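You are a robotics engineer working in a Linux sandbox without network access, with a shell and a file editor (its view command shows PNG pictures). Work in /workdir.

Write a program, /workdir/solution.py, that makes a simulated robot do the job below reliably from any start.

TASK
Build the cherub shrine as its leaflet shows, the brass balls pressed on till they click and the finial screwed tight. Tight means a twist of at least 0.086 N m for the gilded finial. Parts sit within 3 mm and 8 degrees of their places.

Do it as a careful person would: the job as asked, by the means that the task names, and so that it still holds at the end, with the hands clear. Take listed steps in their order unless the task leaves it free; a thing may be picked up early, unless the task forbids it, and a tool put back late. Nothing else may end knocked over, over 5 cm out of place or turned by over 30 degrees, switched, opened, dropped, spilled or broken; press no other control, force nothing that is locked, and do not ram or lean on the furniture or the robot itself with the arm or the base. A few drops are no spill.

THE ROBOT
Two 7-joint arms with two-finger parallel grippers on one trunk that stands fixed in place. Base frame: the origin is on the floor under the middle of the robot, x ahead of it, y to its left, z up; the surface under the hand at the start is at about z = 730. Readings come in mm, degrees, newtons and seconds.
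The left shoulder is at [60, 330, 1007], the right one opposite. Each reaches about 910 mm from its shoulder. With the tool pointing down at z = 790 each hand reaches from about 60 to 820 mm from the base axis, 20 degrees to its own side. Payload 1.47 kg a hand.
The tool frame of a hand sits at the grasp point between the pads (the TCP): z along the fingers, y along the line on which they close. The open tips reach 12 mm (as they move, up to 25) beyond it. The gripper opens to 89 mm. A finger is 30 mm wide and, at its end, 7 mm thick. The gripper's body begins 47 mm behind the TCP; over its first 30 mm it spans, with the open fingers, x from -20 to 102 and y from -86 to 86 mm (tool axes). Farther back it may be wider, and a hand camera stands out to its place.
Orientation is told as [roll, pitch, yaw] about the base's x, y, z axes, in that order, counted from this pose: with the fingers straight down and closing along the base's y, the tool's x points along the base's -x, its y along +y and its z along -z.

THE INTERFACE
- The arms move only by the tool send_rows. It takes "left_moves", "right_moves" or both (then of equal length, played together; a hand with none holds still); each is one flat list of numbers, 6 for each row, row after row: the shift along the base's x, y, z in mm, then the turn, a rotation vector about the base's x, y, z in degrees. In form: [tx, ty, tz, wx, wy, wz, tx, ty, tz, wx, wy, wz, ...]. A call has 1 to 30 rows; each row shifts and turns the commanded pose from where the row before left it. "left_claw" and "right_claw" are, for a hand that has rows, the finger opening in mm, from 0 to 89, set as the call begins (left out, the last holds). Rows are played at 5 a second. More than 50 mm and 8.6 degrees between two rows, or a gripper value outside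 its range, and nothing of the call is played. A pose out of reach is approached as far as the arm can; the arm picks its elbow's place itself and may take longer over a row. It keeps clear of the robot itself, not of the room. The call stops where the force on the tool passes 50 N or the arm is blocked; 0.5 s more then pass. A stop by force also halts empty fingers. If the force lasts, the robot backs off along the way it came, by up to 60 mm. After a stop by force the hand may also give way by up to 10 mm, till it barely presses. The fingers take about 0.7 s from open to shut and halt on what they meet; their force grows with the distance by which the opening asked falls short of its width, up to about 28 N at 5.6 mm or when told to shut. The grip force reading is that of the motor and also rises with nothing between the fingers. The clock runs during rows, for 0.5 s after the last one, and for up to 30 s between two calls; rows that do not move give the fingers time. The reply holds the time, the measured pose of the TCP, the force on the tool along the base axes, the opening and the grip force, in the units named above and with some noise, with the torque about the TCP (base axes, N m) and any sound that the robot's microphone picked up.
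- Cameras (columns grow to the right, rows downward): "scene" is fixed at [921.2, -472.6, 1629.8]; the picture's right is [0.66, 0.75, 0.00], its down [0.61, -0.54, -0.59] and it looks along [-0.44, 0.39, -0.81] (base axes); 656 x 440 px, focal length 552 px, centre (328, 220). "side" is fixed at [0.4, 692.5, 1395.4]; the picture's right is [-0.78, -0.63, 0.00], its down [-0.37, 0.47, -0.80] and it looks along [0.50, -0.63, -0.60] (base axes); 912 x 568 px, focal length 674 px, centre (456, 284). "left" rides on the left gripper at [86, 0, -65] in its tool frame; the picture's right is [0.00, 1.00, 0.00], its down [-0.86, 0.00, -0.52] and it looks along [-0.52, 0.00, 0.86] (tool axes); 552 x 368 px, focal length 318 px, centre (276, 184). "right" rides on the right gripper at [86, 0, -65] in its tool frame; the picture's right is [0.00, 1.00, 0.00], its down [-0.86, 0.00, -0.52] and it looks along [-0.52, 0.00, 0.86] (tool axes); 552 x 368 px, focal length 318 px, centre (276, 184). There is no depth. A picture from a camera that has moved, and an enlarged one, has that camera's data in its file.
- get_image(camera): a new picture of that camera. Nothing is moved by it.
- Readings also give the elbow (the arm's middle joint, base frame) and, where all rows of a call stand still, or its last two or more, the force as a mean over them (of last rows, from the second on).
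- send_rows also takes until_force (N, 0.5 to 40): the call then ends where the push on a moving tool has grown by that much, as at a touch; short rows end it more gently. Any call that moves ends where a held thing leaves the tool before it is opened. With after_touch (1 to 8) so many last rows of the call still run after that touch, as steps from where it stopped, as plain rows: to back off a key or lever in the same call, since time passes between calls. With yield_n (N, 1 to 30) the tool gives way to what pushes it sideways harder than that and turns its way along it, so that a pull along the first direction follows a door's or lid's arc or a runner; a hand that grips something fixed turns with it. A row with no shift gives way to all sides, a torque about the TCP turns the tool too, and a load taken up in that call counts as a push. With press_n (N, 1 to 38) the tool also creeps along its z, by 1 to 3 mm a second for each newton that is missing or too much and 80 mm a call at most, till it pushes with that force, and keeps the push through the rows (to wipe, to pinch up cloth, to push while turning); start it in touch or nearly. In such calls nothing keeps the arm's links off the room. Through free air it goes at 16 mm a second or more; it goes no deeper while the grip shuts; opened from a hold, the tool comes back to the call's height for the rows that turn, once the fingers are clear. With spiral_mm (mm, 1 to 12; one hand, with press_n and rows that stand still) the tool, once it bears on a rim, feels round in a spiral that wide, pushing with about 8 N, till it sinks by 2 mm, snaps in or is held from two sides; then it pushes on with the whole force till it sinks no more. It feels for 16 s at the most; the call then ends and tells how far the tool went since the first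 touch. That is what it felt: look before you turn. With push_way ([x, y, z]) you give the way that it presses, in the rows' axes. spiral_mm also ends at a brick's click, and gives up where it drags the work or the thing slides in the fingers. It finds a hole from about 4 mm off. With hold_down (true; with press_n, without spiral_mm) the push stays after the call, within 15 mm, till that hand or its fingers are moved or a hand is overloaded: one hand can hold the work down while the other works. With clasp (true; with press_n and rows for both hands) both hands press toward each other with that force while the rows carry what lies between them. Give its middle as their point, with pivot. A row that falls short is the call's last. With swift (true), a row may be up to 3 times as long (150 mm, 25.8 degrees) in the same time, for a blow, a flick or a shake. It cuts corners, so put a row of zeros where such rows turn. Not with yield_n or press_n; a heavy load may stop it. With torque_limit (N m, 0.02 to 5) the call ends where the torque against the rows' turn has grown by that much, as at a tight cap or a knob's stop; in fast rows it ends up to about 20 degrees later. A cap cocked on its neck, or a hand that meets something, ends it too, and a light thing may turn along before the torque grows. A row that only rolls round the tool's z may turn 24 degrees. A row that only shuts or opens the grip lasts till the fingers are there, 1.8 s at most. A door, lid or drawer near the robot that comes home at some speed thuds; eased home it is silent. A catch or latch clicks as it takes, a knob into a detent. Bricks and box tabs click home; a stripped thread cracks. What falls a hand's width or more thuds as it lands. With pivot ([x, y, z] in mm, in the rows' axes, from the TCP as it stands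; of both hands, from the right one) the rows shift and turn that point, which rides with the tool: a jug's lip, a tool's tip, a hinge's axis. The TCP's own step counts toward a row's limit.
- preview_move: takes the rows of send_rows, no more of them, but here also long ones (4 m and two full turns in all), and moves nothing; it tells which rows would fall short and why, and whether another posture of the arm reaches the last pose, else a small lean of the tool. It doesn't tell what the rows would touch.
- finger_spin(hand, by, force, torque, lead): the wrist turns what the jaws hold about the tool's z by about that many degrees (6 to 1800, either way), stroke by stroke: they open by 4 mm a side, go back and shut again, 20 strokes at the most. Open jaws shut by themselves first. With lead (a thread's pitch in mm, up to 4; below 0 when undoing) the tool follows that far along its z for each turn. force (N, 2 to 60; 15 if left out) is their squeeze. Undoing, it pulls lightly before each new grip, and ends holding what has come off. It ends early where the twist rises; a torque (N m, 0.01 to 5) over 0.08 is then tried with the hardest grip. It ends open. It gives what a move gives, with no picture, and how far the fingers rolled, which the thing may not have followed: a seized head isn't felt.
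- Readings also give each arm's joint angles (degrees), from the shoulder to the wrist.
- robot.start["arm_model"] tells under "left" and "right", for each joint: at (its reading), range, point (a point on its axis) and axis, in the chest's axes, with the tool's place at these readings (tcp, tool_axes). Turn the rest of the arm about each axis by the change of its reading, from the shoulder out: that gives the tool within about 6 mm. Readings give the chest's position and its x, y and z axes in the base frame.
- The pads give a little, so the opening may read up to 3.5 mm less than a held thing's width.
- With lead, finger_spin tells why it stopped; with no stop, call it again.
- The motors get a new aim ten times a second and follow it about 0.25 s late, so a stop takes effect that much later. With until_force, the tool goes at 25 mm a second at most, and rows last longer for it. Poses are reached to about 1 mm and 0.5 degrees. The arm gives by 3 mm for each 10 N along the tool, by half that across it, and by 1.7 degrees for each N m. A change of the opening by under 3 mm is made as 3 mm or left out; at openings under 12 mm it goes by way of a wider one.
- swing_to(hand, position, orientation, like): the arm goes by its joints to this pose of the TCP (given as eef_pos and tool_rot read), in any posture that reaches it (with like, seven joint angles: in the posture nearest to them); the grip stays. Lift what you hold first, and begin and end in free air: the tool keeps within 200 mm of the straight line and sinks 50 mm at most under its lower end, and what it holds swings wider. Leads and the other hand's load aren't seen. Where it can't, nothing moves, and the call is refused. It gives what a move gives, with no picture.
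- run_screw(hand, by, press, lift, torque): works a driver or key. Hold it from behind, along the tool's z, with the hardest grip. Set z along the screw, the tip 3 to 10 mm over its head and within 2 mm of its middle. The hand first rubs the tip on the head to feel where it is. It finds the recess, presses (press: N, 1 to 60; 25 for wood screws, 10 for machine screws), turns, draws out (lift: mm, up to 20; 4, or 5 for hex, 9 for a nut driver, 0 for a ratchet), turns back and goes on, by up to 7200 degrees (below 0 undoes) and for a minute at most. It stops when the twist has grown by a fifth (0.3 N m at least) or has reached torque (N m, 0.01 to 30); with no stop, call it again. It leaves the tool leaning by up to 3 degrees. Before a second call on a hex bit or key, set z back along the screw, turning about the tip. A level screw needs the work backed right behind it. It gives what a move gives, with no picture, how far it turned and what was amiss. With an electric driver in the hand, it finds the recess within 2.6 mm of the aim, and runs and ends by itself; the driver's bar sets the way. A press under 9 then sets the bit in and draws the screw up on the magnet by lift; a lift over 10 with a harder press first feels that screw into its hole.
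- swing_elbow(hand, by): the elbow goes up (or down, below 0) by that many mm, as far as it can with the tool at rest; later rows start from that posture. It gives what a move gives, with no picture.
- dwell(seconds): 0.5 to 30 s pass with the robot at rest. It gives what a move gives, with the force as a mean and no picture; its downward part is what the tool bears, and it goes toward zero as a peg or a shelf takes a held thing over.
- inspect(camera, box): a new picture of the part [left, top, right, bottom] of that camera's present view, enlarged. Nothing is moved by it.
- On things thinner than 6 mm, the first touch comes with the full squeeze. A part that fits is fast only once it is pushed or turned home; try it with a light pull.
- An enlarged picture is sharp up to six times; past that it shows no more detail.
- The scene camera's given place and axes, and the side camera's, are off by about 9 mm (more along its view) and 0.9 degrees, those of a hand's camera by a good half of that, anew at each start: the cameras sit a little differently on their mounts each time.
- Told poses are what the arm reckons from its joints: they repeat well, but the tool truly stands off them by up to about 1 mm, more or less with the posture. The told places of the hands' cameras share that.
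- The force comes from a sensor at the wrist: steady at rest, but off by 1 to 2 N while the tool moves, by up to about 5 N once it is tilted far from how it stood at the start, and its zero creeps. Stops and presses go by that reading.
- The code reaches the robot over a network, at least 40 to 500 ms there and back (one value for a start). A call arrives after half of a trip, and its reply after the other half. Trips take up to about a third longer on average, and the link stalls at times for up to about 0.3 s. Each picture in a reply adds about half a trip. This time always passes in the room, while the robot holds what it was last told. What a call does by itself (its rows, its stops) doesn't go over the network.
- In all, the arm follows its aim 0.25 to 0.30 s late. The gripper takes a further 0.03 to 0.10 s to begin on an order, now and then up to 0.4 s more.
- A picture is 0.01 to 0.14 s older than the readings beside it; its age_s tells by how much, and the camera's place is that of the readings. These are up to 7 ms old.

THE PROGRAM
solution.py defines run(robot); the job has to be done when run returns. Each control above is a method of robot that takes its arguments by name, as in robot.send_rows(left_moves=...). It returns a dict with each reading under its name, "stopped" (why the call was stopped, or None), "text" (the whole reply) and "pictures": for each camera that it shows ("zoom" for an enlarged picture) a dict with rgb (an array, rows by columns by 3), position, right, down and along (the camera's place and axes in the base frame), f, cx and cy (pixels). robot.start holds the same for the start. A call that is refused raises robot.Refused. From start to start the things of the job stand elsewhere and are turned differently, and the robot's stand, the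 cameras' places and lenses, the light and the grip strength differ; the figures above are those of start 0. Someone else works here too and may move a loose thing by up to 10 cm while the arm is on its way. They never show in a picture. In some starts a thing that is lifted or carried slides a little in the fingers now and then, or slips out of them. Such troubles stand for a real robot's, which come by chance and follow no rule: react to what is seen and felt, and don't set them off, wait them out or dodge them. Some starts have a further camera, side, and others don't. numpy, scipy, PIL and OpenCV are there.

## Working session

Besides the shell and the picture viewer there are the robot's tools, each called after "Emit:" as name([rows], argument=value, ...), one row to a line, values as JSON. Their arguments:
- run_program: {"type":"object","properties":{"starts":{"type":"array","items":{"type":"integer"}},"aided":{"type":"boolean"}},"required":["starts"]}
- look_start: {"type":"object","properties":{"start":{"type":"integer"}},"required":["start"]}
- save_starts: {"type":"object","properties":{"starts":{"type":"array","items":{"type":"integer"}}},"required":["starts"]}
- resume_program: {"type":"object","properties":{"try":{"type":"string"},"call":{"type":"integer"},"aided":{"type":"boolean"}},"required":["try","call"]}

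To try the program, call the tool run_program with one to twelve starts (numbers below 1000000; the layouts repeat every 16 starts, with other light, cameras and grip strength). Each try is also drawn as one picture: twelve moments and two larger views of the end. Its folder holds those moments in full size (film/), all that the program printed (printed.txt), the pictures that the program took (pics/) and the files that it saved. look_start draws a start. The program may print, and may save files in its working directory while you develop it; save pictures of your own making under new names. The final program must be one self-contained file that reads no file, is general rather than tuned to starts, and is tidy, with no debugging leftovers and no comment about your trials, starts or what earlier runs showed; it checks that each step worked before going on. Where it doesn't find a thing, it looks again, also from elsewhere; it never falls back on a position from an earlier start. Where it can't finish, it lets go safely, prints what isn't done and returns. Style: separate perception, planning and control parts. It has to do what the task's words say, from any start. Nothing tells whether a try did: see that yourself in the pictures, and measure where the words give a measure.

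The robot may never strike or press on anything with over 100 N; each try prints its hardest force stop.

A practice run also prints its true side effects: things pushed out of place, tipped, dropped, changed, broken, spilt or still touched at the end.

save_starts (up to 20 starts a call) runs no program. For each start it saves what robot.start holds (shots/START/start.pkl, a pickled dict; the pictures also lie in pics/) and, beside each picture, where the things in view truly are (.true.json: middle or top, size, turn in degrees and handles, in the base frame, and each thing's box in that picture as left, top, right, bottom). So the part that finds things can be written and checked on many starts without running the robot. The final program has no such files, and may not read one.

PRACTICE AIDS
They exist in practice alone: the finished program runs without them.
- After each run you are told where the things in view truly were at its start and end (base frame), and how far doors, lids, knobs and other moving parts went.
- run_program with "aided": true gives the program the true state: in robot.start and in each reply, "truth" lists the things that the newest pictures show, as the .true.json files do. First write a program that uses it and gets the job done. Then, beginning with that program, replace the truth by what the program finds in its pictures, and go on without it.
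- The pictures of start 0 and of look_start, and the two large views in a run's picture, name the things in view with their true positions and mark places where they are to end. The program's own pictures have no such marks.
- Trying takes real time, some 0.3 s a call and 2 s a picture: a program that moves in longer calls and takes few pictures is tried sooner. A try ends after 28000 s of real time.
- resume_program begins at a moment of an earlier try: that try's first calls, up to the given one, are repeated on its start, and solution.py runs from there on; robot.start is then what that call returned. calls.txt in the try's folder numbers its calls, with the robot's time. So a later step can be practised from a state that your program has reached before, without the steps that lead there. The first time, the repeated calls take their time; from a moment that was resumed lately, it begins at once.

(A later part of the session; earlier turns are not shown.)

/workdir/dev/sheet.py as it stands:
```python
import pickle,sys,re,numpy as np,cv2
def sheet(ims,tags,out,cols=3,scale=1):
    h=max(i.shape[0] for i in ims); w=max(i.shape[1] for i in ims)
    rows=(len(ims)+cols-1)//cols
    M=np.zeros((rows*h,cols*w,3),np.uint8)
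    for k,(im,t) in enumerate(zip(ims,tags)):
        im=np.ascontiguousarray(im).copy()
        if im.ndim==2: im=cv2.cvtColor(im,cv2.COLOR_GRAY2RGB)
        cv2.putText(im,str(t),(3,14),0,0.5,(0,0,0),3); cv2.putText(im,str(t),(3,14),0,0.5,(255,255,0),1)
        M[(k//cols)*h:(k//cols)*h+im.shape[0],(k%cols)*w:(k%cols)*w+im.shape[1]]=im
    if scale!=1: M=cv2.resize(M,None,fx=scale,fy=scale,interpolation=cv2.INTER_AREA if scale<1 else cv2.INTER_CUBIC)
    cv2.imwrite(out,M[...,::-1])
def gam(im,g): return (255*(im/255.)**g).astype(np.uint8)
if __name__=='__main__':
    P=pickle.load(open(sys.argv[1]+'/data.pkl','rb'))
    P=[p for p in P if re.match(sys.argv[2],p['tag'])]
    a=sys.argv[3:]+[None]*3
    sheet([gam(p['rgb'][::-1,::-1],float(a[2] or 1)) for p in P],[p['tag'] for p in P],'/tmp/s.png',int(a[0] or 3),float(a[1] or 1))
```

```bash
cd /workdir; cat src/55_grasp.py src/40_scene.py
```

```text
# ---------------------------------------------------------------------------
# Planning: grasps, and the moves that bring a part to its seat
# ---------------------------------------------------------------------------

TILTS = np.arange(-150, 151, 7.5)
STANDOFF = 70.0
LIFT = 30.0
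REGRASP_COST = 25.0


@dataclass(eq=False)
class Grasp:
    """The tool's pose in a part's frame, and the width that it holds."""

    tool: np.ndarray
    width: float
    cost: float

    @property
    def opening(self):
        return min(self.width + 11, WIDEST)


@lru_cache(maxsize=None)
def grasps_of(kind):
    grasps = []
    for grip in kind.grips:
        pads = [(0, depth) for depth in grip.depths] + [(side * aside, grip.depths[-1]) for aside in grip.asides for side in SIDES]
        for flip, (aside, depth) in itertools.product([0] if kind.round else [0, 180], pads):
            tools = (shift(*grip.centre) @ turn(*grip.turned) @ turn(z=flip) @ DOWN @ [turn(y=tilt) for tilt in TILTS]
                     @ shift(aside, 0, depth - tip_reach(grip.width)))
            room = clearance(carried_balls(tools, hand_balls(grip.width + 5)), [Body(kind.shape, np.eye(4))], 1)
            cost = grip.cost + 0.4 * (grip.depths[0] - depth + abs(aside))
            grasps += [Grasp(tool, grip.width, cost) for tool in tools[room > 0.7]]
    return grasps


def equivalents(thing):
    """The poses that a part can be said to have, given its symmetry and the panel's play in a slot."""
    if thing.kind is PANEL:
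        return thing.pose @ [turned(np.eye(4), (lean, 0, 0), 100 * UP) for lean in (0, -2, 2)]
    if not thing.kind.round:
        return thing.pose[None]
    poses = []
    for pose in [thing.pose, thing.pose @ turned(np.eye(4), (180, 0, 0), thing.shape.middle)][:1 + thing.kind.reversible]:
        row, step = (0, 15) if abs(pose[2, 2]) > 0.9 else (2, 180)
        first = np.degrees(np.arctan2(pose[row, 1], pose[row, 0]))
        poses += [pose @ turn(z=first + spin) for spin in range(0, 360, step)]
    return np.array(poses)


def leanings(thing):
    """The poses in which a part can be let go so that it comes to rest as it does.

    A round part may lean on its rim, since it rights itself.
    """
    if not thing.kind.round:
        return equivalents(thing)
    corners, most = thing.shape.corners, 24
    if abs(thing.pose[2, 2]) > 0.9:
        rim = corners[corners[:, 2] < 0.1, 0].max()
        most = min(most, 0.6 * np.degrees(np.arctan2(rim, thing.shape.middle[2])))
    under = np.r_[thing.middle[:2], thing.corners[:, 2].min()]
    poses = [turned(pose, side * most * pose[:3, 1], under) for side in (0, *SIDES) for pose in equivalents(thing)]
    return np.array([shift(z=under[2] - transform(pose, corners)[:, 2].min()) @ pose for pose in poses])


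def robot_bodies(arm, arms):
    """What of the robot is in an arm's way while the other arm rests."""
    return [TRUNK] + [each.column for each in arms] + [each.parked for each in arms if each is not arm]


def strain(spare):
    """The cost of coming near the end of an arm's range."""
    return np.where(spare > 3, 60 / np.clip(spare, 3, 30) - 2, np.inf)


def access(arm, kind, poses, bodies, sunk):
    """For each grasp of a part: the least cost of the arm's holding it at one of the poses, and the tool's pose.

    The hand comes or goes along its fingers when empty. With the part it goes straight up or
    down, at least as far as the part is `sunk` into its seat.
    """
    grasps = grasps_of(kind)
    askew = abs(abs(poses[:, 2, 2]) - abs(poses[0, 2, 2])) > 1e-4
    tools = poses @ np.array([grasp.tool for grasp in grasps])[:, None]
    openings = np.repeat([grasp.opening for grasp in grasps], tools.shape[1])
    flat = tools.reshape(-1, 4, 4)
    lean = angle_between(flat[:, :3, 2], -UP)
    spares, rooms, stance = np.full(len(flat), 90.0), np.where(lean < 65, 8.0, 0), np.zeros((len(flat), 7))
    for back, up in ((0, 0), (STANDOFF, 0), (0, sunk + LIFT), (0, sunk + 3), (10, 0), (30, 0)):
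        live = np.flatnonzero((rooms > 0.8) & (spares > 3))
        poses = shift(z=up) @ flat[live] @ shift(z=-back)
        if max(back, up - sunk) > 10:
            poses = arm.within_reach(poses)
        postures, spare = arm.postures(poses)
        if not back + up:
            stance[live] = postures
        spares[live] = np.minimum(spares[live], spare * (abs(postures - stance[live]).max(1) < 45))
        for opening in set(openings[live]):
            same = (openings[live] == opening) & (spares[live] > 3)
            balls = np.concatenate([carried_balls(poses[same], hand_balls(opening)), arm.balls(postures[same])], 1)
            room = clearance(balls, bodies, 8) if back + up else 8.0 * (clearance(balls, bodies, 1) > 0.8)
            rooms[live[same]] = np.minimum(rooms[live[same]], room)
    costs = np.where(rooms > 0.8, 0.1 * lean + strain(spares) + 24 / np.maximum(rooms, 0.8) - 3, np.inf)
    costs = costs.reshape(tools.shape[:2]) + 3 * askew
    return costs.min(1), tools[range(len(tools)), costs.argmin(1)]


@dataclass
class Move:
    """One arm takes a part and leaves it as `goal`."""

    cost: float
    arm: Arm
    thing: Thing
    goal: Thing
    grasp: Grasp
    pick: np.ndarray
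    place: np.ndarray


NO_MOVE = Move(np.inf, *[None] * 6)


def free_places(scene, thing, count):
    """Places on the board, apart from each other, with room to set a part down and take it again."""
    margin = 0.7 * thing.shape.radius + 25
    axes = [np.arange(-half + margin, half - margin, 12) for half in BOARD.shape.high[:2]]
    places = transform(scene.board.pose, np.stack(np.meshgrid(*axes, 0), -1).reshape(-1, 3))
    others = scene.hiders([scene.board, thing])
    room = np.min([body.distance(places + 8 * UP, 1) for body in others], axis=0) - 0.8 * thing.shape.radius
    others += [scene.seat(step) for step in STEPS[len(scene.shrine):]]
    headroom = np.min([body.distance(places + 120 * UP, 1) for body in others], axis=0)
    merits = np.minimum(room, 50) + 0.4 * np.minimum(headroom, 150) - 0.08 * length(places[:, :2] - (470, 0))
    merits[room < 12] = -np.inf
    chosen = []
    while len(chosen) < count and np.isfinite(merits.max()):
        chosen.append(places[merits.argmax()])
        merits[length(places - chosen[-1]) < 110] = -np.inf
    return chosen


class Planner:
    """Finds the moves that bring a part to a seat, in the scene as it stands."""

    def __init__(self, scene, arms, seat=None):
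        self.scene, self.arms, self.seat, self._known = scene, arms, seat, {}

    def _access(self, arm, part, thing, variants):
        if (arm, thing, variants) not in self._known:
            bodies = self.scene.bodies([part]) + robot_bodies(arm, self.arms)
            costs, tools = access(arm, thing.kind, variants(thing), bodies, self.scene.sunk(thing))
            if thing is self.seat:
                lean = angle_between(tools[:, :3, 2], -UP)
                costs += 0.012 * lean ** 2
                off_axis = length((tools[:, :3, 3] - thing.middle)[:, :2])
                most = {FINIAL: 2, BALL: 16}.get(thing.kind, np.inf)
                costs[np.maximum(lean, off_axis) > most] = np.inf
            self._known[arm, thing, variants] = costs, tools
        return self._known[arm, thing, variants]

    def holding(self, holder, part, grasp):
        """Takes note that an arm holds a part already."""
        for arm in self.arms:
            costs = [0 if arm is holder and other is grasp else np.inf for other in grasps_of(part.kind)]
            self._known[arm, part, equivalents] = np.array(costs), [None] * len(costs)

    def move(self, part, start, goal):
        """The cheapest single move of a part from one pose to another."""
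        grasps, moves = grasps_of(part.kind), []
        for arm in self.arms:
            taking, picks = self._access(arm, part, start, equivalents)
            leaving, places = self._access(arm, part, goal, equivalents if goal is self.seat else leanings)
            costs = taking + leaving + [grasp.cost for grasp in grasps]
            best = costs.argmin()
            moves.append(Move(costs[best], arm, start, goal, grasps[best], picks[best], places[best]))
        return min(moves, key=lambda move: move.cost)

    def stopovers(self, part, rest):
        """The part as it could be set down on the way."""
        yaws = [0] if part.kind.round and rest == STANDING else range(0, 360, 45)
        return [part.at(shift(*place) @ turn(z=yaw) @ resting(part.kind, rest))
                for place in free_places(self.scene, part, 3) for yaw in yaws]

    def move_aside(self, part):
        """The cheapest move that leaves a part on a free place."""
        goals = [goal for rest in {STANDING, *part.kind.rests} - {UPENDED} for goal in self.stopovers(part, rest)]
        return min((self.move(part, part, goal) for goal in goals), key=lambda move: move.cost, default=NO_MOVE)

    def first_move(self, parts):
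        """The first move on the cheapest way of any of the parts to the seat, with the whole way's cost."""
        remaining = {self.seat: 0.0}

        def onward(part, start):
            moves = [self.move(part, start, goal) for goal, cost in remaining.items() if np.isfinite(cost)]
            moves = [replace(move, cost=move.cost + remaining[move.goal]) for move in moves]
            return min(moves, key=lambda move: move.cost)

        lying = LYING if self.seat.kind.round or parts[0].pose[2, 1] > 0 else ON_ITS_BACK
        for hops, rest in enumerate((STANDING, lying, None), 1):
            best = min((onward(part, part) for part in parts), key=lambda move: move.cost)
            if best.cost < hops * (REGRASP_COST + 8) or rest not in self.seat.kind.rests:
                return best
            remaining.update({stopover: REGRASP_COST + onward(best.thing, stopover).cost
                              for stopover in self.stopovers(best.thing, rest)})


def one_of_pair(scene, arms, pair):
    """Of two like parts for the next two steps, the one to use first so that the other can follow."""
    def cost_of(order):
        future, cost = copy.copy(scene), 0
        for part in order:
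            seat = future.seat(STEPS[len(future.shrine)])
            cost += min(Planner(future, arms, seat).first_move([part]).cost, 2000 if part is order[0] else 1000)
            future.shrine, future.loose = [*future.shrine, seat], [each for each in future.loose if each is not part]
        return cost

    return min(pair, pair[::-1], key=cost_of)[0]


def tool_for(held, goal, near):
    """The tool's pose, close to `near`, that brings a part held in its frame to a goal."""
    if not held.kind.round:
        return goal.pose @ inverse(held.pose)
    axis, wanted = (near @ held.pose)[:3, 2], goal.pose[:3, 2]
    tool = turned(near, unit(np.cross(axis, wanted)) * angle_between(axis, wanted))
    return shift(*goal.middle - transform(tool, held.middle)) @ tool
# ---------------------------------------------------------------------------
# Perception: what stands where
# ---------------------------------------------------------------------------

LEVELS = (TABLE_HEIGHT, TABLE_HEIGHT + BOARD_THICKNESS)


def camera_mount(shots):
    """Where a hand's camera truly sits on it, from pictures of its fingers at known gaps."""
    poses, weights = [], []
    for view, gap in shots:
        body = Body(joined(fingers(gap, shape=FINGER)), np.eye(4))
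        for reach in (5, 2, 0.4):
            result = fit(body, [view.from_tool(CAMERA)], [3, 3, 3, 0.6, 0.6, 0.6], reach, count=700)
            body.pose = result.pose
        poses.append(np.r_[result.pose[:3, 3], turn_between(np.eye(4), result.pose)])
        weights.append(result.support ** 4)
    mean = np.average(poses, 0, weights)
    return inverse(shift(*mean[:3]) @ turn(*mean[3:])) @ CAMERA


def find_bench(down, ahead):
    """The scene with its board and its leaflet, from views down and ahead; None if they don't show both."""
    carving = Carving(down, [], (100, -800), (1300, 800), 8)
    boards = proposals(carving, BOARD, LEVELS[:1], lambda points: points[:, 0] < 900, range(-20, 21, 4))
    for board in find(boards, down, [], 8, most=1):
        def behind(points):
            return (abs(transform(inverse(board.pose), points)[:, :2] - (300, 0)) < (110, 300)).all(1)

        leaflets = proposals(carving, LEAFLET, LEVELS[:1], behind, range(-120, -59, 4), least=0.15)
        for leaflet in find(leaflets, down + ahead, [], 6, most=1):
            return Scene(board, leaflet)
    return None


def fit_held(held, view, gap, reach, inward=0.06):
    """A part's pose between the fingers, from a view in the tool's frame.

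    It may have slid by about `reach` across the fingers and by about `inward` along them.
    """
    pads = (tip_reach(gap) - 5) * UP
    lean = 2.5 if held.kind is CASE or held.kind is DECK and gap < 40 else 0.3
    return fit(held, [view], [reach, 0.3, inward, lean, reach, lean], reach, pivot=pads, count=400)


class Scene:
    """The bench, the loose parts, and the shrine: its plinth and the parts seated so far.

    `doubts` are places where something was seen but not recognised.
    """

    def __init__(self, board, leaflet):
        self.board, self.leaflet = board, leaflet
        self.table, self.stands, self.wall = (Body(shape, board.pose) for shape in (TABLE, STANDS, WALL))
        self.loose, self.shrine, self.doubts = [], [], []

    def bodies(self, without=()):
        bodies = (self.table, self.board, self.stands, self.wall, self.leaflet, *self.shrine, *self.loose)
        return [body for body in bodies if body not in without]

    def hiders(self, without=()):
        return self.bodies((self.table, self.wall, *without))

    def seat(self, step, like=None):
        """The step's part as it is to sit on the shrine; a round one is turned `like` a given part."""
        host = step.host if step.host < len(self.shrine) else 0
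        pose = self.shrine[host].pose @ inverse(STEPS[host].seat) @ step.seat
        if like and step.kind.round:
            pose = pose @ turn(z=yaw_of(like.pose) - yaw_of(pose))
        return Thing(step.kind.shape, pose, step.kind)

    def target(self, step):
        """The step's part as it is to be let go."""
        seat = self.seat(step)
        return seat.at(shift(z=step.drop) @ seat.pose)

    def sunk(self, thing):
        """How far a part has to be lifted before it is free to move sideways."""
        seats = [self.seat(step) for step in STEPS[len(self.shrine):] if step.kind is thing.kind]
        at_seat = any(length((seat.middle - thing.middle)[:2]) < 10 for seat in seats)
        return thing.kind.engagement if at_seat else STAND_DEPTH

    def surplus(self, held=()):
        """For each kind, how many more of it are known than the steps to come need."""
        counts = Counter(thing.kind for thing in (*self.loose, *held))
        counts.subtract(step.kind for step in STEPS[len(self.shrine):])
        return counts

    def move_host(self, host, pose):
        """Gives a part of the shrine a new pose and takes along what it carries."""
        motion = pose @ inverse(self.shrine[host].pose)
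        self.shrine = [part.at(motion @ part.pose) if host in (0, number, STEPS[number].host) else part
                       for number, part in enumerate(self.shrine)]

    def follow_host(self, host, views, reaches):
        """Fits a part of the shrine anew and tells whether it is there."""
        thing = self.shrine[host]
        fits = [fit(thing, views, [reach, reach, 0, 0, 0, reach / 2], reach, self.hiders([thing]), count=500)
                for reach in reaches]
        best = max(fits, key=lambda result: result.support)
        if best.support > 0.3:
            self.move_host(host, best.pose)
        return best.support > 0.3

    def glance_at(self, seat, view):
        """A part as it sits, if one view leaves no doubt that it is in its seat."""
        result = fit(seat, [view], [1, 1, 0, 0, 0, 1], 1.5, self.hiders())
        part = seat.at(result.pose)
        return part if result.support > 0.45 and length(part.middle - seat.middle) < 2 else None

    def examine(self, seat, views):
        """A part as views from several sides show it, in its seat or stuck above it."""
        hiders, engagement = self.hiders(), seat.kind.engagement
        fits = [fit(seat.at(shift(z=share * engagement) @ seat.pose), views, [reach] * 6, reach, hiders)
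                for share, reach in ((0, 1.5), (0, 4), (0.5, 4), (1, 4))]
        best = max(fits, key=lambda result: result.support + 0.04 * (result is fits[0]))
        return replace(seat, pose=best.pose, support=best.support)

    def find_shrine(self, views):
        """Finds the shrine again after it has been moved and tells whether that worked."""
        plinth = self.shrine[0]
        whole = Kind("shrine", "gilded", joined([part.at(inverse(plinth.pose) @ part.pose) for part in self.shrine]))
        carving = Carving(views, [self.leaflet, *self.loose], plinth.middle[:2] - 260, plinth.middle[:2] + 260, 4)
        proposed = proposals(carving, whole, LEVELS[1:], lambda points: length(points - plinth.middle) < 150,
                             yaw_of(plinth.pose) + np.arange(-48, 49, 6), least=0.2)
        proposed.append((0.4, Thing(whole.shape, plinth.pose, whole)))
        found = find(proposed, views, self.hiders(self.shrine), 5, most=1)
        if found:
            self.move_host(0, found[0].pose)
        return bool(found)

    def is_gone(self, thing, views):
        hiders = self.hiders([thing])
        _, result = recognise([thing], best_views(thing, views, hiders, 3), hiders, 2)
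        return result.extent > 4 * thing.shape.radius and result.support < 0.22

    def take_stock(self, views, centre, radius):
        """Within a radius of a point: forgets the loose parts that are gone and finds those not yet known."""
        def within(points):
            return length((points - centre)[..., :2]) < radius

        def allowed(points):
            return (within(points) & (distance_to(floors, points - 2 * UP) < 4) & (self.wall.distance(points) > 40)
                    & (distance_to(self.hiders([self.stands]), points + 4 * UP) > -2.5))

        self.loose = [thing for thing in self.loose if not (within(thing.middle) and self.is_gone(thing, views))]
        self.doubts = [doubt for doubt in self.doubts if not within(doubt.middle)]
        for kind, pose in IN_STANDS:
            guess = Thing(kind.shape, self.board.pose @ pose, kind)
            if within(guess.middle) and self.surplus()[kind] < 0 and not any(map(guess.is_like, self.loose)):
                self.loose += find([(0.38, guess)], views, self.hiders(), 4)
        floors = [self.table, self.board, *[part for part in self.shrine if part.kind in FLOORS]]
        levels = LEVELS + tuple(part.pose[2, 3] + height for part in floors[2:] for height in FLOORS[part.kind])
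        low, high = self.table.bounds
        low, high = np.maximum(low - 80, centre - radius - 120)[:2], np.minimum(high + 80, centre + radius + 120)[:2]
        for kinds, cell, turns in ((LARGE, 4, 10), (SMALL, 2, 20)):
            surplus = self.surplus()
            kinds = [kind for kind in kinds if surplus[kind] < 0 or kind.colour == "brass" and kind in surplus]
            carving = Carving(views, [self.leaflet, *self.shrine, *self.loose], low, high, cell)
            proposed = [pair for kind in kinds
                        for pair in proposals(carving, kind, levels, allowed, range(0, 360, turns))]
            self.loose += find(proposed, views, self.hiders(), 1.25 * cell, rejected=self.doubts)
        self.doubts = [doubt for doubt in self.doubts if self.table.distance(doubt.middle[None] - 200 * UP)[0] < -40]
        plinths = [thing for thing in self.loose if thing.kind is PLINTH]
        if plinths:
            self.shrine = [max(plinths, key=lambda thing: thing.support)]
            self.loose = [thing for thing in self.loose if thing not in plinths]
```

```bash
cd /workdir; cat src/30_fit.py src/70_hand.py
```

```text
# ---------------------------------------------------------------------------
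# Perception: fitting a shape's edges to pictures
# ---------------------------------------------------------------------------

OPPONENT = np.array([[0.33, 0.34, 0.33], [0.7, -0.7, 0.0], [0.4, 0.4, -0.8]], np.float32)


class View:
    """A picture with its camera.

    `doubt` is how far the camera may stand off its pose, and `cast` is the hue in which
    it shows the board.
    """

    def __init__(self, picture, pose, hiders=(), doubt=0.3, cast=(0, 0)):
        self.pose, self.hiders, self.doubt, self.cast = pose, list(hiders), doubt, cast
        self.focal = picture["f"]
        self.centre = np.array([picture["cx"], picture["cy"]]) - 0.5
        self.rgb = np.ascontiguousarray(picture["rgb"])

    @property
    def eye(self):
        return self.pose[:3, 3]

    def from_tool(self, mount, hiders=()):
        """The same picture, told in the frame of the tool that carries the camera."""
        view = copy.copy(self)
        view.pose, view.hiders, view.doubt = mount, list(hiders), 0
        return view

    def project(self, points):
        local = (points - self.eye) @ self.pose[:3, :3]
        return self.centre + self.focal * local[..., :2] / np.maximum(local[..., 2:], 1e-3)

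    def contains(self, points, border=3):
        pixels = self.project(points)
        return ((pixels > border) & (pixels < np.array(self.rgb.shape[1::-1]) - 1 - border)).all(-1)

    def pixel_size(self, point):
        return max((point - self.eye) @ self.pose[:3, 2], 60) / self.focal

    def on_level(self, pixels, z):
        """Where the rays through pixels meet a level plane."""
        rays = (pixels - self.centre) / self.focal @ self.pose[:3, :2].T + self.pose[:3, 2]
        return self.eye + rays * (z - self.eye[2]) / np.minimum(rays[..., 2:], -1e-3)

    def visible(self, points, bodies=()):
        seen = self.contains(points)
        for body in (*bodies, *self.hiders):
            if seen.any():
                seen[seen] = ~body.hides(points[seen], self.eye)
        return seen


@lru_cache(maxsize=24)
def slopes_of(view, blur):
    """A view's colour gradients at one scale, and the gradient that counts as a faint edge."""
    smooth = cv2.GaussianBlur(cv2.transform(view.rgb.astype(np.float32), OPPONENT), (0, 0), blur)
    across, down = (cv2.Sobel(smooth, -1, *order, scale=blur / 3) for order in ((1, 0), (0, 1)))
    grain = np.percentile(length(across[::7, ::7]), 35)
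    return across, down, 2 * grain + 0.02 * smooth[..., 0] + 0.4


class Trace:
    """A body's visible edges in one view, and the picture's edges beside them."""

    def __init__(self, body, view, hiders=(), count=300):
        self.view = view
        eye = transform(inverse(body.pose), view.eye)
        inside = view.contains(transform(body.pose, body.shape.contour(eye, 200)[0])).mean()
        points, ways, normals, self.spacing = body.shape.contour(eye, int(count / max(inside, 0.1)))
        lifted = transform(body.pose, points + 0.35 * normals)
        seen = view.visible(lifted, [body, *hiders])
        self.points, self.ways = points[seen], ways[seen]
        self.pixel = view.pixel_size(lifted[seen].mean(0) if seen.any() else body.middle)

    def search(self, pose, spread):
        """Finds the edges of the picture to both sides of each point."""
        view = self.view
        self.spread = max(spread, 0.9 * self.pixel)
        self.origins = transform(pose, self.points)
        ways = self.ways @ pose[:3, :3].T
        self.sides = unit(np.cross(ways, self.origins - view.eye))
        pixels = view.project(self.origins)
        along = unit(view.project(self.origins + ways) - pixels).astype(np.float32)[:, None, None]
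        step = max(self.spread / 6, 0.7 * self.pixel)
        half = int(3 * self.spread / step) + 2
        offsets = np.arange(-half, half + 1) * step
        places = pixels[:, None] + (view.project(self.origins + self.sides) - pixels)[:, None] * offsets[:, None]
        blur = 1.0 if step < 1.6 * self.pixel else 2.5
        across, down, faint = (interpolate(image, places) for image in slopes_of(view, blur))
        crossing = length(across * along[..., 1] - down * along[..., 0])
        skew = length(across * along[..., 0] + down * along[..., 1])
        before, here, after = crossing[:, :-2], crossing[:, 1:-1], crossing[:, 2:]
        peak = (here > before) & (here >= after)
        power = np.maximum(here ** 2 - 6 * skew[:, 1:-1] ** 2, 0) * peak
        self.quality = power / (here ** 2 + faint[:, 1:-1] ** 2)
        self.pull = self.quality * np.sqrt(np.minimum(here / faint[:, 1:-1], 9))
        self.offsets = offsets[1:-1] + peak * step * (after - before) / (4 * here - 2 * (before + after) + 1e-6)

    def _nearness(self, pose):
        gone = ((transform(pose, self.points) - self.origins) * self.sides).sum(1)
        gaps = self.offsets - gone[:, None]
        return gaps, np.exp(-0.5 * (gaps / self.spread) ** 2)

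    def misses(self, pose):
        """For each point: the way to its likely edge, and the trust in that."""
        gaps, nearness = self._nearness(pose)
        weights = nearness * self.pull
        total = weights.sum(1)
        return (weights * gaps).sum(1) / (total + 1e-9), total / (total + 0.4)

    def support(self, pose):
        """For each point: how well the picture has an edge there, from 0 to 1."""
        return (self._nearness(pose)[1] * self.quality).max(1, initial=0)


@dataclass
class Fit:
    """A fitted pose, the share of its edges that the pictures bear out, and their length."""

    pose: np.ndarray
    support: float
    extent: float

    @property
    def evidence(self):
        return (self.support - 0.35) * self.extent


def fit(body, views, slack, reach, hiders=(), pivot=None, count=300):
    """Moves a body till its edges lie on those in the views.

    `slack` is how far it is expected to be off: three shifts and three turns about its
    middle or a `pivot`. Edges are sought from about `reach` away.
    """
    frame = shift(*(body.middle if pivot is None else pivot))
    spreads = np.geomspace(max(reach, 0.3), 0.25, 2 + int(np.log2(max(reach, 0.3) / 0.25)))
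    doubts = np.r_[slack, np.repeat([view.doubt for view in views], 3)]
    prior = 1 / np.maximum(doubts, 1e-4) ** 2
    state, pose, traces = np.zeros(len(prior)), body.pose, []
    for stage, spread in enumerate(spreads):
        if stage in (0, len(spreads) - 2):
            traces = [Trace(Body(body.shape, pose), view, hiders, count) for view in views]
        drifts = state[6:].reshape(-1, 3)
        for trace, drift in zip(traces, drifts):
            trace.search(shift(*drift) @ pose, spread)
        for _ in range(3):
            normal, pull = np.diag(prior), -prior * state
            for index, (trace, drift) in enumerate(zip(traces, drifts)):
                misses, trust = trace.misses(shift(*drift) @ pose)
                levers = np.radians(np.cross(trace.origins - frame[:3, 3], trace.sides))
                rows = np.c_[trace.sides, levers, trace.sides]
                weighted = rows.T * trust / (2 * trace.spread ** 2)
                own = np.r_[:6, 6 + 3 * index:9 + 3 * index]
                normal[np.ix_(own, own)] += weighted @ rows
                pull[own] += weighted @ misses
            state += np.linalg.solve(normal, pull)
            pose = frame @ shift(*state[:3]) @ turn(*state[3:6]) @ inverse(frame) @ body.pose
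    extent = sum(len(trace.points) * trace.spacing for trace in traces)
    borne = sum(trace.support(shift(*drift) @ pose).sum() * trace.spacing
                for trace, drift in zip(traces, state[6:].reshape(-1, 3)))
    return Fit(pose, borne / (extent + 2), extent)


def firmness(body, view, hiders, point):
    """How well a view fixes a standing body's place near a point: the length of edge for the worst direction."""
    trace = Trace(body, view, hiders, 200)
    points = transform(body.pose, trace.points)
    sides = unit(np.cross(trace.ways @ body.pose[:3, :3].T, points - view.eye))
    rows = np.c_[sides[:, :2], np.cross(points - point, sides)[:, 2] / 30]
    return np.linalg.eigvalsh(rows.T @ rows)[0] * trace.spacing
# ---------------------------------------------------------------------------
# Control: one hand's moves, grip and camera
# ---------------------------------------------------------------------------

COMPLIANCE = np.array([0.15, 0.15, 0.28])


class Setback(Exception):
    """Something didn't go as planned. `lost` is a thing that has to be found again."""

    def __init__(self, message, lost=None):
        super().__init__(message)
        self.lost = lost


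class Refusal(Setback):
    """The robot would not do what it was told."""


class Link:
    """The robot's controls, its newest readings and the sounds that it has heard."""

    def __init__(self, robot):
        self.robot, self.readings, self.heard = robot, dict(robot.start), []

    def call(self, control, **arguments):
        try:
            reply = getattr(self.robot, control)(**arguments)
        except self.robot.Refused as refusal:
            raise Refusal(f"{control} was refused: {refusal}") from refusal
        self.readings.update(reply)
        if reply.get("heard"):
            self.heard.append(str(reply["heard"]))
        return reply


class Hand:
    """A gripper with its camera. `held` is the part in it, in the tool's frame, and `grasp` how it is held."""

    def __init__(self, link, side):
        self.link, self.side, self.arm = link, side, Arm(side, link.readings)
        self.lens = link.readings["pictures"][side]
        self.mount, self.cast, self.held, self.grasp = CAMERA, (0, 0), None, None

    def reading(self, name):
        return np.array(self.link.readings[f"{self.side}_{name}"], float)

    @property
    def tool(self):
        roll, pitch, yaw = self.reading("tool_rot")
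        return shift(*self.reading("eef_pos")) @ turn(z=yaw) @ turn(y=pitch) @ turn(x=roll) @ DOWN

    @property
    def gap(self):
        return float(self.reading("finger_gap"))

    @property
    def part(self):
        """The part in the hand, where it is now."""
        return self.held.at(self.tool @ self.held.pose)

    def _move(self, control, **arguments):
        reply = self.link.call(control, **arguments)
        if self.held and ("left the tool" in (reply["stopped"] or "") or self.gap < 0.4 * self.grasp.width):
            part, self.held = self.part, None
            raise Setback(f"the {part.kind.name} slipped out of the fingers", part)
        return reply

    def play(self, rows, claw=None, **options):
        options[f"{self.side}_moves"] = np.ravel(rows).round(3).tolist()
        if claw is not None:
            options[f"{self.side}_claw"] = float(claw)
        return self._move("send_rows", **options)

    def set_gap(self, opening):
        if abs(opening - self.gap) > 2:
            self.play(np.zeros((2, 6)), opening)

    def way_to(self, goal):
        return np.r_[(goal - self.tool)[:3, 3], turn_between(self.tool, goal)]

    def slide(self, *goals, pace=15.0, **options):
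        """Goes straight from pose to pose, by about `pace` mm a row."""
        poses = [self.tool, *goals]
        ways = [np.r_[(end - start)[:3, 3], turn_between(start, end)] for start, end in zip(poses, poses[1:])]
        counts = np.array([max(length(way[:3]) / pace, length(way[3:]) / 5) for way in ways])
        counts = (counts * min(1, (30 - len(ways)) / (counts.sum() + 1e-9))).astype(int) + 1
        return self.play(np.repeat(ways / counts[:, None], counts, 0), **options)

    def must_be_at(self, tool, lost=None):
        if length(self.way_to(tool)[:3]) > 3:
            self.arm.shun(tool)
            raise Setback(f"the {self.side} hand was held up", lost)

    def align(self, tool):
        """Edges toward a pose till the held part's foot is within its play of it."""
        foot = self.held.foot
        self.slide(tool, pace=6)
        for _ in range(7):
            if length((transform(tool, foot) - transform(self.tool, foot))[:, :2]).max() < self.held.kind.play:
                break
            self.play([0.6 * self.way_to(tool)])
        self.must_be_at(tool)

    def lower(self, depth, force):
        """Goes straight down, slowly where it begins and ends, and stops at a touch."""
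        count = int(min(depth, 12 + (depth - 12) / 3)) + 1
        from_end = np.minimum(np.arange(count), np.arange(count)[::-1])
        sizes = np.clip(from_end - 4, 1, 4)
        return self.play(np.outer(sizes / sizes.sum(), (0, 0, -depth, 0, 0, 0)), until_force=force)

    def push_down(self, force, rows=8, give=1.5):
        """Presses down, giving way to the sides so that the push stays straight."""
        self.play(np.zeros((rows, 6)), press_n=force, push_way=[0, 0, -1], yield_n=give)

    def ease(self, free_force):
        """Gives way till the hand bears no more than it did in free air."""
        for _ in range(2):
            push = self.reading("force") - free_force
            if length(push) > 4:
                self.play([[*push * COMPLIANCE, 0, 0, 0]])

    def let_go(self):
        self.held = None
        self.set_gap(self.grasp.opening)

    def beside(self, tool, back=0.0, up=0.0):
        """A pose behind or above another, as far as the arm reaches."""
        pose = shift(z=up) @ tool @ shift(z=-back)
        return self.arm.within_reach(pose[None])[0]

    def back_off(self):
        tool = self.tool
        self.slide(tool @ shift(z=-10), self.beside(tool, back=30), self.beside(tool, back=STANDOFF))

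    def swing(self, goal):
        """Goes to a pose by the joints."""
        angles = Rotation.from_matrix((goal @ DOWN)[:3, :3]).as_euler("xyz", degrees=True)
        posture = self.arm.postures(goal[None])[0][0]
        try:
            reply = self._move("swing_to", hand=self.side, position=goal[:3, 3].tolist(),
                               orientation=angles.tolist(), like=posture.tolist())
        except Refusal:
            self.arm.shun(goal)
            raise
        if length(self.way_to(goal)) > 8:
            raise Setback(f"the {self.side} arm fell short: {reply['stopped']}")

    def settle(self):
        self._move("dwell", seconds=0.5)

    def picture(self, box=None):
        if box is None:
            return self.link.call("get_image", camera=self.side)["pictures"][self.side]
        return self.link.call("inspect", camera=self.side, box=[float(edge) for edge in box])["pictures"]["zoom"]

    def view(self, box=None):
        picture, tool = self.picture(box), self.tool
        axes = np.column_stack([picture[axis] for axis in ("right", "down", "along")])
        tool[:3, :3] = Rotation.from_matrix(axes @ CAMERA[:3, :3].T).as_matrix()
        return self.view_at(tool, picture)

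    def view_at(self, tool, picture):
        hiders = fingers(self.gap, tool) + ([self.held.at(tool @ self.held.pose)] if self.held else [])
        return View(picture, tool @ self.mount, hiders, cast=self.cast)

    def close_up(self, points, margin=25):
        return self.view(self.box_around(points, margin))

    def box_around(self, points, margin):
        """The part of the camera's view, shaped like the whole, that shows points with a margin in pixels."""
        pixels = View(self.lens, self.tool @ self.mount).project(points)
        whole = np.array(self.lens["rgb"].shape[1::-1])
        low, high = np.clip([pixels.min(0) - margin, pixels.max(0) + margin], 0, whole)
        size = whole * np.clip(((high - low) / whole).max(), 1 / 5, 1)
        corner = np.clip((low + high - size) / 2, 0, whole - size)
        return np.r_[corner, corner + size]
```

```bash
cd /workdir; cat dev/lib.py; cat dev/harness.py; ls runs | tail -12; ls runs/021_start10/fits | grep -i wing | grep png
```

```text
import glob,sys,pickle,time,os
sys.path.insert(0,'/workdir/dev')
for _f in sorted(glob.glob('/workdir/src/*.py')): exec(compile(open(_f).read(),_f,'exec'))
exec(compile(open('/workdir/dev/harness.py').read(),'harness','exec')); print=_print; ld=_load; dump=_dump; desc=_desc; ovl=_draw
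from sheet import sheet,gam
np.set_printoptions(precision=2,suppress=True,linewidth=170)
def rectify(p,T,xr,yr,s,g=0.6,tick=10):
    X,Y=np.meshgrid(np.arange(xr[0],xr[1],1/s),np.arange(yr[1],yr[0],-1/s))
    W=transform(inverse(p['T'])@T,np.stack([X,Y,0*X],-1))
    uv=W[...,:2]/W[...,2:]*p['f']+[p['cx']-.5,p['cy']-.5]
    im=gam(cv2.remap(p['rgb'],uv.astype('f'),None,cv2.INTER_CUBIC),g); o=im.copy()
    for x in range(-1000,1000,tick):
        if xr[0]<x<xr[1]:
            u=int(round((x-xr[0])*s)); o[:,u]=(255,0,0) if x==0 else (0,255,255)
            if x%(2*tick)==0: cv2.putText(im,str(x),(u-8,im.shape[0]-3),0,.35,(255,0,0),1)
        if yr[0]<x<yr[1]:
            v=int(round((yr[1]-x)*s)); o[v]=(255,0,0) if x==0 else (0,255,255)
            if x%(2*tick)==0: cv2.putText(im,str(x),(0,v+3),0,.35,(255,0,0),1)
    return cv2.addWeighted(im,.8,o,.2,0)
def told(p):
    T=np.eye(4); T[:3]=np.column_stack([p[k] for k in("right","down","along","position")]); return T
def vec(T): return np.r_[T[:3,3],turn_between(np.eye(4),T)]
def mat(x): return shift(*x[:3])@turn(*x[3:])
def load(s): return pickle.load(open(glob.glob(f'/workdir/runs/00[67]_start{s}/data.pkl')[0],'rb'))
def mkview(p,mount):
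    T=told(p)@inverse(CAMERA); T[:3,3]=p['read'][p['cam']+'_eef_pos']
    v=View(p,T@mount,fingers(p['read'][p['cam']+'_finger_gap'],T)); v.tool=T; v.tag=p['tag']; v.cam=p['cam']; return v

def survey_data(s):
    M=pickle.load(open('/workdir/dev/mounts.pkl','rb')); D=load(s); V=[mkview(p,M[s,p['cam']]) for p in D['pics']]
    cast={v.cam:colour_cast(v) for v in V if v.tag=='over'}
    for v in V: v.cast=cast[v.cam]; v.doubt=.6
    return D,V
def rundir(a): return sorted(glob.glob('/workdir/runs/*'+a if '_' in str(a) else f'/workdir/runs/*_start{a}'))[-1]
def ldf(run,pat,sub='fits'): return ld(sorted(glob.glob(f'{rundir(run)}/{sub}/*{pat}*.pkl'))[0])
def zoom(view,point,mm,bodies=(),hiders=(),g=.5,size=500):
    """crop of about mm width round a 3D point, with the bodies' edges dotted"""
    c=view.project(np.array(point,float)); k=size/(mm/view.pixel_size(np.array(point,float))); o=size/2-k*c
    im=cv2.warpAffine(gam(view.rgb,g),np.c_[k*np.eye(2),o],(size,size),flags=cv2.INTER_CUBIC)
    for b,col in zip(bodies,[(255,0,0),(0,255,0),(0,90,255),(255,255,0)]*9):
        t=Trace(b,view,[h for h in (*hiders,*bodies) if h is not b],1500)
        for u in np.round(view.project(transform(b.pose,t.points))*k+o).astype(int):
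            if 0<=u[0]<size and 0<=u[1]<size: im[u[1],u[0]]=col
    return im
def show(ims,cols=3,scale=1,tags=None): sheet(ims,tags or range(len(ims)),'/tmp/s.png',cols,scale)
def trace_find():
    """print every recognise() made by find()"""
    def rec(g,v,h,r):
        t,res=_recognise(g,v,h,r); top=_sys._getframe(1).f_locals.get('top',0)
        print('   try top %.2f'%top,desc(g[0]),len(g),'views',len(v),'->',desc(t),'ext %.0f'%res.extent); return t,res
    globals()['recognise']=rec
def truth(s):
    import json
    out={}
    for f in glob.glob(f'/workdir/shots/{s%16}/pics/*.true.json'):
        d=json.load(open(f))
        for t in (d if isinstance(d,list) else d['things']): out[str(t.get('centre'))]=t
    return list(out.values())

# ======================= development harness (not part of the final program) =======================
import pickle, time, os, traceback, functools, io
np.set_printoptions(precision=2, suppress=True, linewidth=200)
def _vec(T): return np.r_[T[:3,3], turn_between(np.eye(4), T)]
class _P(pickle.Pickler):
    def persistent_id(self, o):
        if isinstance(o, _Proxy): return 'ROBOT'
        if isinstance(o, Grasp): return next(f'grasps_of({_IDS[id(k)]})[{grasps_of(k).index(o)}]' for k in {s.kind for s in STEPS} if any(o.width == g.width for g in k.grips) and o in grasps_of(k))
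        return _IDS.get(id(o))
class _U(pickle.Unpickler):
    def persistent_load(self, k): return _H.get('robot') if k == 'ROBOT' else eval(k, globals())
def _dump(o, f):
    with open(f, 'wb') as h: _P(h).dump(o)
def _load(f): return _U(open(f, 'rb')).load()
_H = dict(n=0, k=0, t0=time.time())
_IDS = {}
for _n, _o in list(globals().items()):
    if isinstance(_o, (Kind, Shape)) or isinstance(_o, type) and _o.__module__ == Kind.__module__: _IDS[id(_o)] = _n
    if isinstance(_o, Kind): _IDS[id(_o.shape)] = _n + '.shape'
for _n, _o in enumerate(STEPS): _IDS[id(_o)] = f'STEPS[{_n}]'
def _log(*a):
    with open('log.txt', 'a') as f: _print(*a, file=f)
import builtins; _print = builtins.print
def print(*a):
    _log('>>', *a)
    if not str(a[0]).startswith(' '): _print(_H['n'], *a)
def _track(r):
    for t in r.get('truth') or []:
        if 'centre' not in t: continue
        known = _H.setdefault('seen', {}).setdefault(t['name'], []); m = np.array(t['centre'])
        if all(length(m - k) > 8 for k in known):
            known.append(m); _log('  TRUE', t['name'], m, t.get('yaw'), t.get('tilt'), len(known))
    _H['truth'] = r.get('truth')
class _Proxy:
    def __init__(s, r): _track(r.start); s.r = r; s.start = r.start; s.Refused = r.Refused
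    def __getattr__(s, name):
        def f(**k):
            side = k.get('hand') or k.get('camera') or ('left' if 'left_moves' in k else 'right' if 'right_moves' in k else _H.get('side', 'left')); _H['side'] = side
            d = {a.replace(side + '_', ''): (f"{len(v)//6}x{np.reshape(v, (-1, 6)).sum(0).round(1).tolist()}" if a.endswith('moves') else np.round(v, 1).tolist() if not isinstance(v, (str, bool)) else v) for a, v in k.items() if a not in ('like', 'hand', 'camera')}
            _H['n'] += 1
            try: r = getattr(s.r, name)(**k)
            except s.Refused as e: _log(_H['n'], name, d, 'REFUSED', e); raise
            if side + '_eef_pos' in r:
                extra = ' '.join(l for l in r['text'].split('\n') if not l.startswith(('time_s', 'left_', 'right_', 'chest', 'left joints', 'right joints'))).replace('the force on the tool changed by as much as was asked', 'TOUCH').split('; the commanded pose')[0]
                g = lambda n: str(r.get(side + '_' + n)).replace(', ', ' ')
                _log(_H['n'], 't%.0f/%.0f' % (r['time_s'], time.time() - _H['t0']), side[0], name, '' if name in ('dwell', 'swing_to') else str(d).replace("'", '').replace(', ', ' '), '->', g('eef_pos'), g('tool_rot'), 'F' + g('force'), 'g' + g('finger_gap'), 'T' + g('wrist_torque') if r.get('stopped') or 'press_n' in k else '', extra)
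                _H['t'] = r['time_s']
            else: _log(_H['n'], side[0], name, d)
            if name in ('get_image', 'inspect'): _track(r)
            return r
        return f
def _draw(view, body, hiders, size=(400, 300)):
    im = (255 * (view.rgb / 255.) ** .7).astype(np.uint8)
    uv = view.project(body.corners); lo, hi = np.clip([uv.min(0), uv.max(0)], 0, im.shape[1::-1])
    k = min(np.array(size) / (hi - lo + 30)); o = np.array(size) / 2 - k * (lo + hi) / 2
    im = cv2.warpAffine(im, np.c_[k * np.eye(2), o], size, flags=cv2.INTER_CUBIC)
    t = Trace(body, view, hiders, 500); t.search(body.pose, .25)
    for u, q in zip(np.round(view.project(t.origins) * k + o).astype(int), t.support(body.pose)):
        if 0 <= u[0] < size[0] and 0 <= u[1] < size[1]: im[u[1], u[0]] = (0, 90, 255) if q > .4 else (255, 0, 0)
    return im
def _note(tag, body, result, views, hiders, args):
    _H['k'] += 1; os.makedirs('fits', exist_ok=True); name = f"fits/{_H['n']:04d}_{_H['k']:03d}_{tag}_{body.kind.name.split()[-1]}"
    d = np.r_[transform(result.pose, body.shape.middle) - body.middle, turn_between(body.pose, result.pose)]
    _log('  FIT', name[5:], 'sup %.2f ext %.0f' % (result.support, result.extent), 'moved', d.round(2))
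    if views: cv2.imwrite(name + '.png', _draw(views[-1], Body(body.shape, result.pose), hiders)[..., ::-1])
    _dump(args, name + '.pkl')
_fit, _recognise = fit, recognise
import sys as _sys
def fit(body, views, slack, reach, hiders=(), **k):
    r = _fit(body, views, slack, reach, hiders, **k); who = _sys._getframe(1).f_code.co_name
    if 'robot' in _H and who not in ('fitted', 'camera_mount'): _note(who, body, r, views, hiders, (body, views, slack, reach, hiders, k, r))
    return r
def recognise(guesses, views, hiders, reach):
    t, r = _recognise(guesses, views, hiders, reach); who = _sys._getframe(1).f_code.co_name
    if 'robot' in _H and who != 'find': _note(who, guesses[0], r, views, hiders, (guesses, views, hiders, reach))
    return t, r
def _wrap(cls, name, before=None, after=None):
    f = getattr(cls, name)
    @functools.wraps(f)
    def g(*a, **k):
        if 'robot' not in _H: return f(*a, **k)
        if before: before(*a, **k)
        t = time.process_time(); r = f(*a, **k)
        if after: after(r, time.process_time() - t, *a, **k)
        return r
    setattr(cls, name, g)
def _ck(tag):
    def f(*a, **k):
        os.makedirs('ck', exist_ok=True); _dump(a, f"ck/{_H['n']:04d}_{tag}.pkl"); _log('CK', _H['n'], tag, *[x.kind.name for x in a if isinstance(x, Step)])
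    return f
def _desc(t): return f"{t.kind.name} {t.middle.round().astype(int).tolist()} up{t.pose[2,2]:.1f} s{t.support:.2f}"
for _n in ('do', 'seat', 'insert', 'screw_on', 'recover', 'check_seat'): _wrap(Builder, _n, _ck(_n))
_wrap(Scene, 'take_stock', _ck('stock'), lambda r, t, s, v, c, rad: _log('STOCK %.1fs' % t, {k.name: n for k, n in s.surplus().items() if n}, '; '.join(_desc(x) for x in s.shrine[:1] + s.loose if length((x.middle - c)[:2]) < rad)))
_wrap(Builder, 'pick', lambda b, h, m: _log('MOVE', m.arm.side, _desc(m.thing), '->', m.goal.middle.round(), 'cost %.1f' % m.cost, 'w', m.grasp.width, 'lean', angle_between(m.pick[:3, 2], -UP).round(), angle_between(m.place[:3, 2], -UP).round()))
_wrap(Builder, 'peck', None, lambda r, t, b, h, home: _log('>> peck', h.held.kind.name, 'IN' if r < ENTERED[h.held.kind] else 'rim', h.way_to(home).round(2)))
_run = run
def run(robot):
    _H['robot'] = robot = _Proxy(robot); t0 = time.time()
    try: (_resume if '_resume' in globals() else _run)(robot)
    except Exception: _print(_H['n'], traceback.format_exc()[-700:]); _log(traceback.format_exc())
    _print('calls', _H['n'], 'robot s', _H.get('t'), 'real %.0f cpu %.0f' % (time.time() - t0, time.process_time()))
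013_start1
014_start1
015_start1
016_start1
017_start1
018_start10
018_start3
018_start4
018_start5
019_start10
020_start5
021_start10
0212_071_pick_wing.png
0212_072_pick_wing.png
0221_075_fit_held_wing.png
0221_076_fit_held_wing.png
0221_077_fit_held_wing.png
0221_078_fit_held_wing.png
0225_081_fit_held_wing.png
0230_083_glance_at_wing.png
0235_084_pick_wing.png
0235_085_pick_wing.png
0244_088_fit_held_wing.png
0244_089_fit_held_wing.png
0244_090_fit_held_wing.png
0244_091_fit_held_wing.png
0248_094_fit_held_wing.png
0310_098_fit_held_wing.png
0310_099_fit_held_wing.png
0310_100_fit_held_wing.png
0310_101_fit_held_wing.png
0314_104_fit_held_wing.png
0344_106_glance_at_wing.png
```

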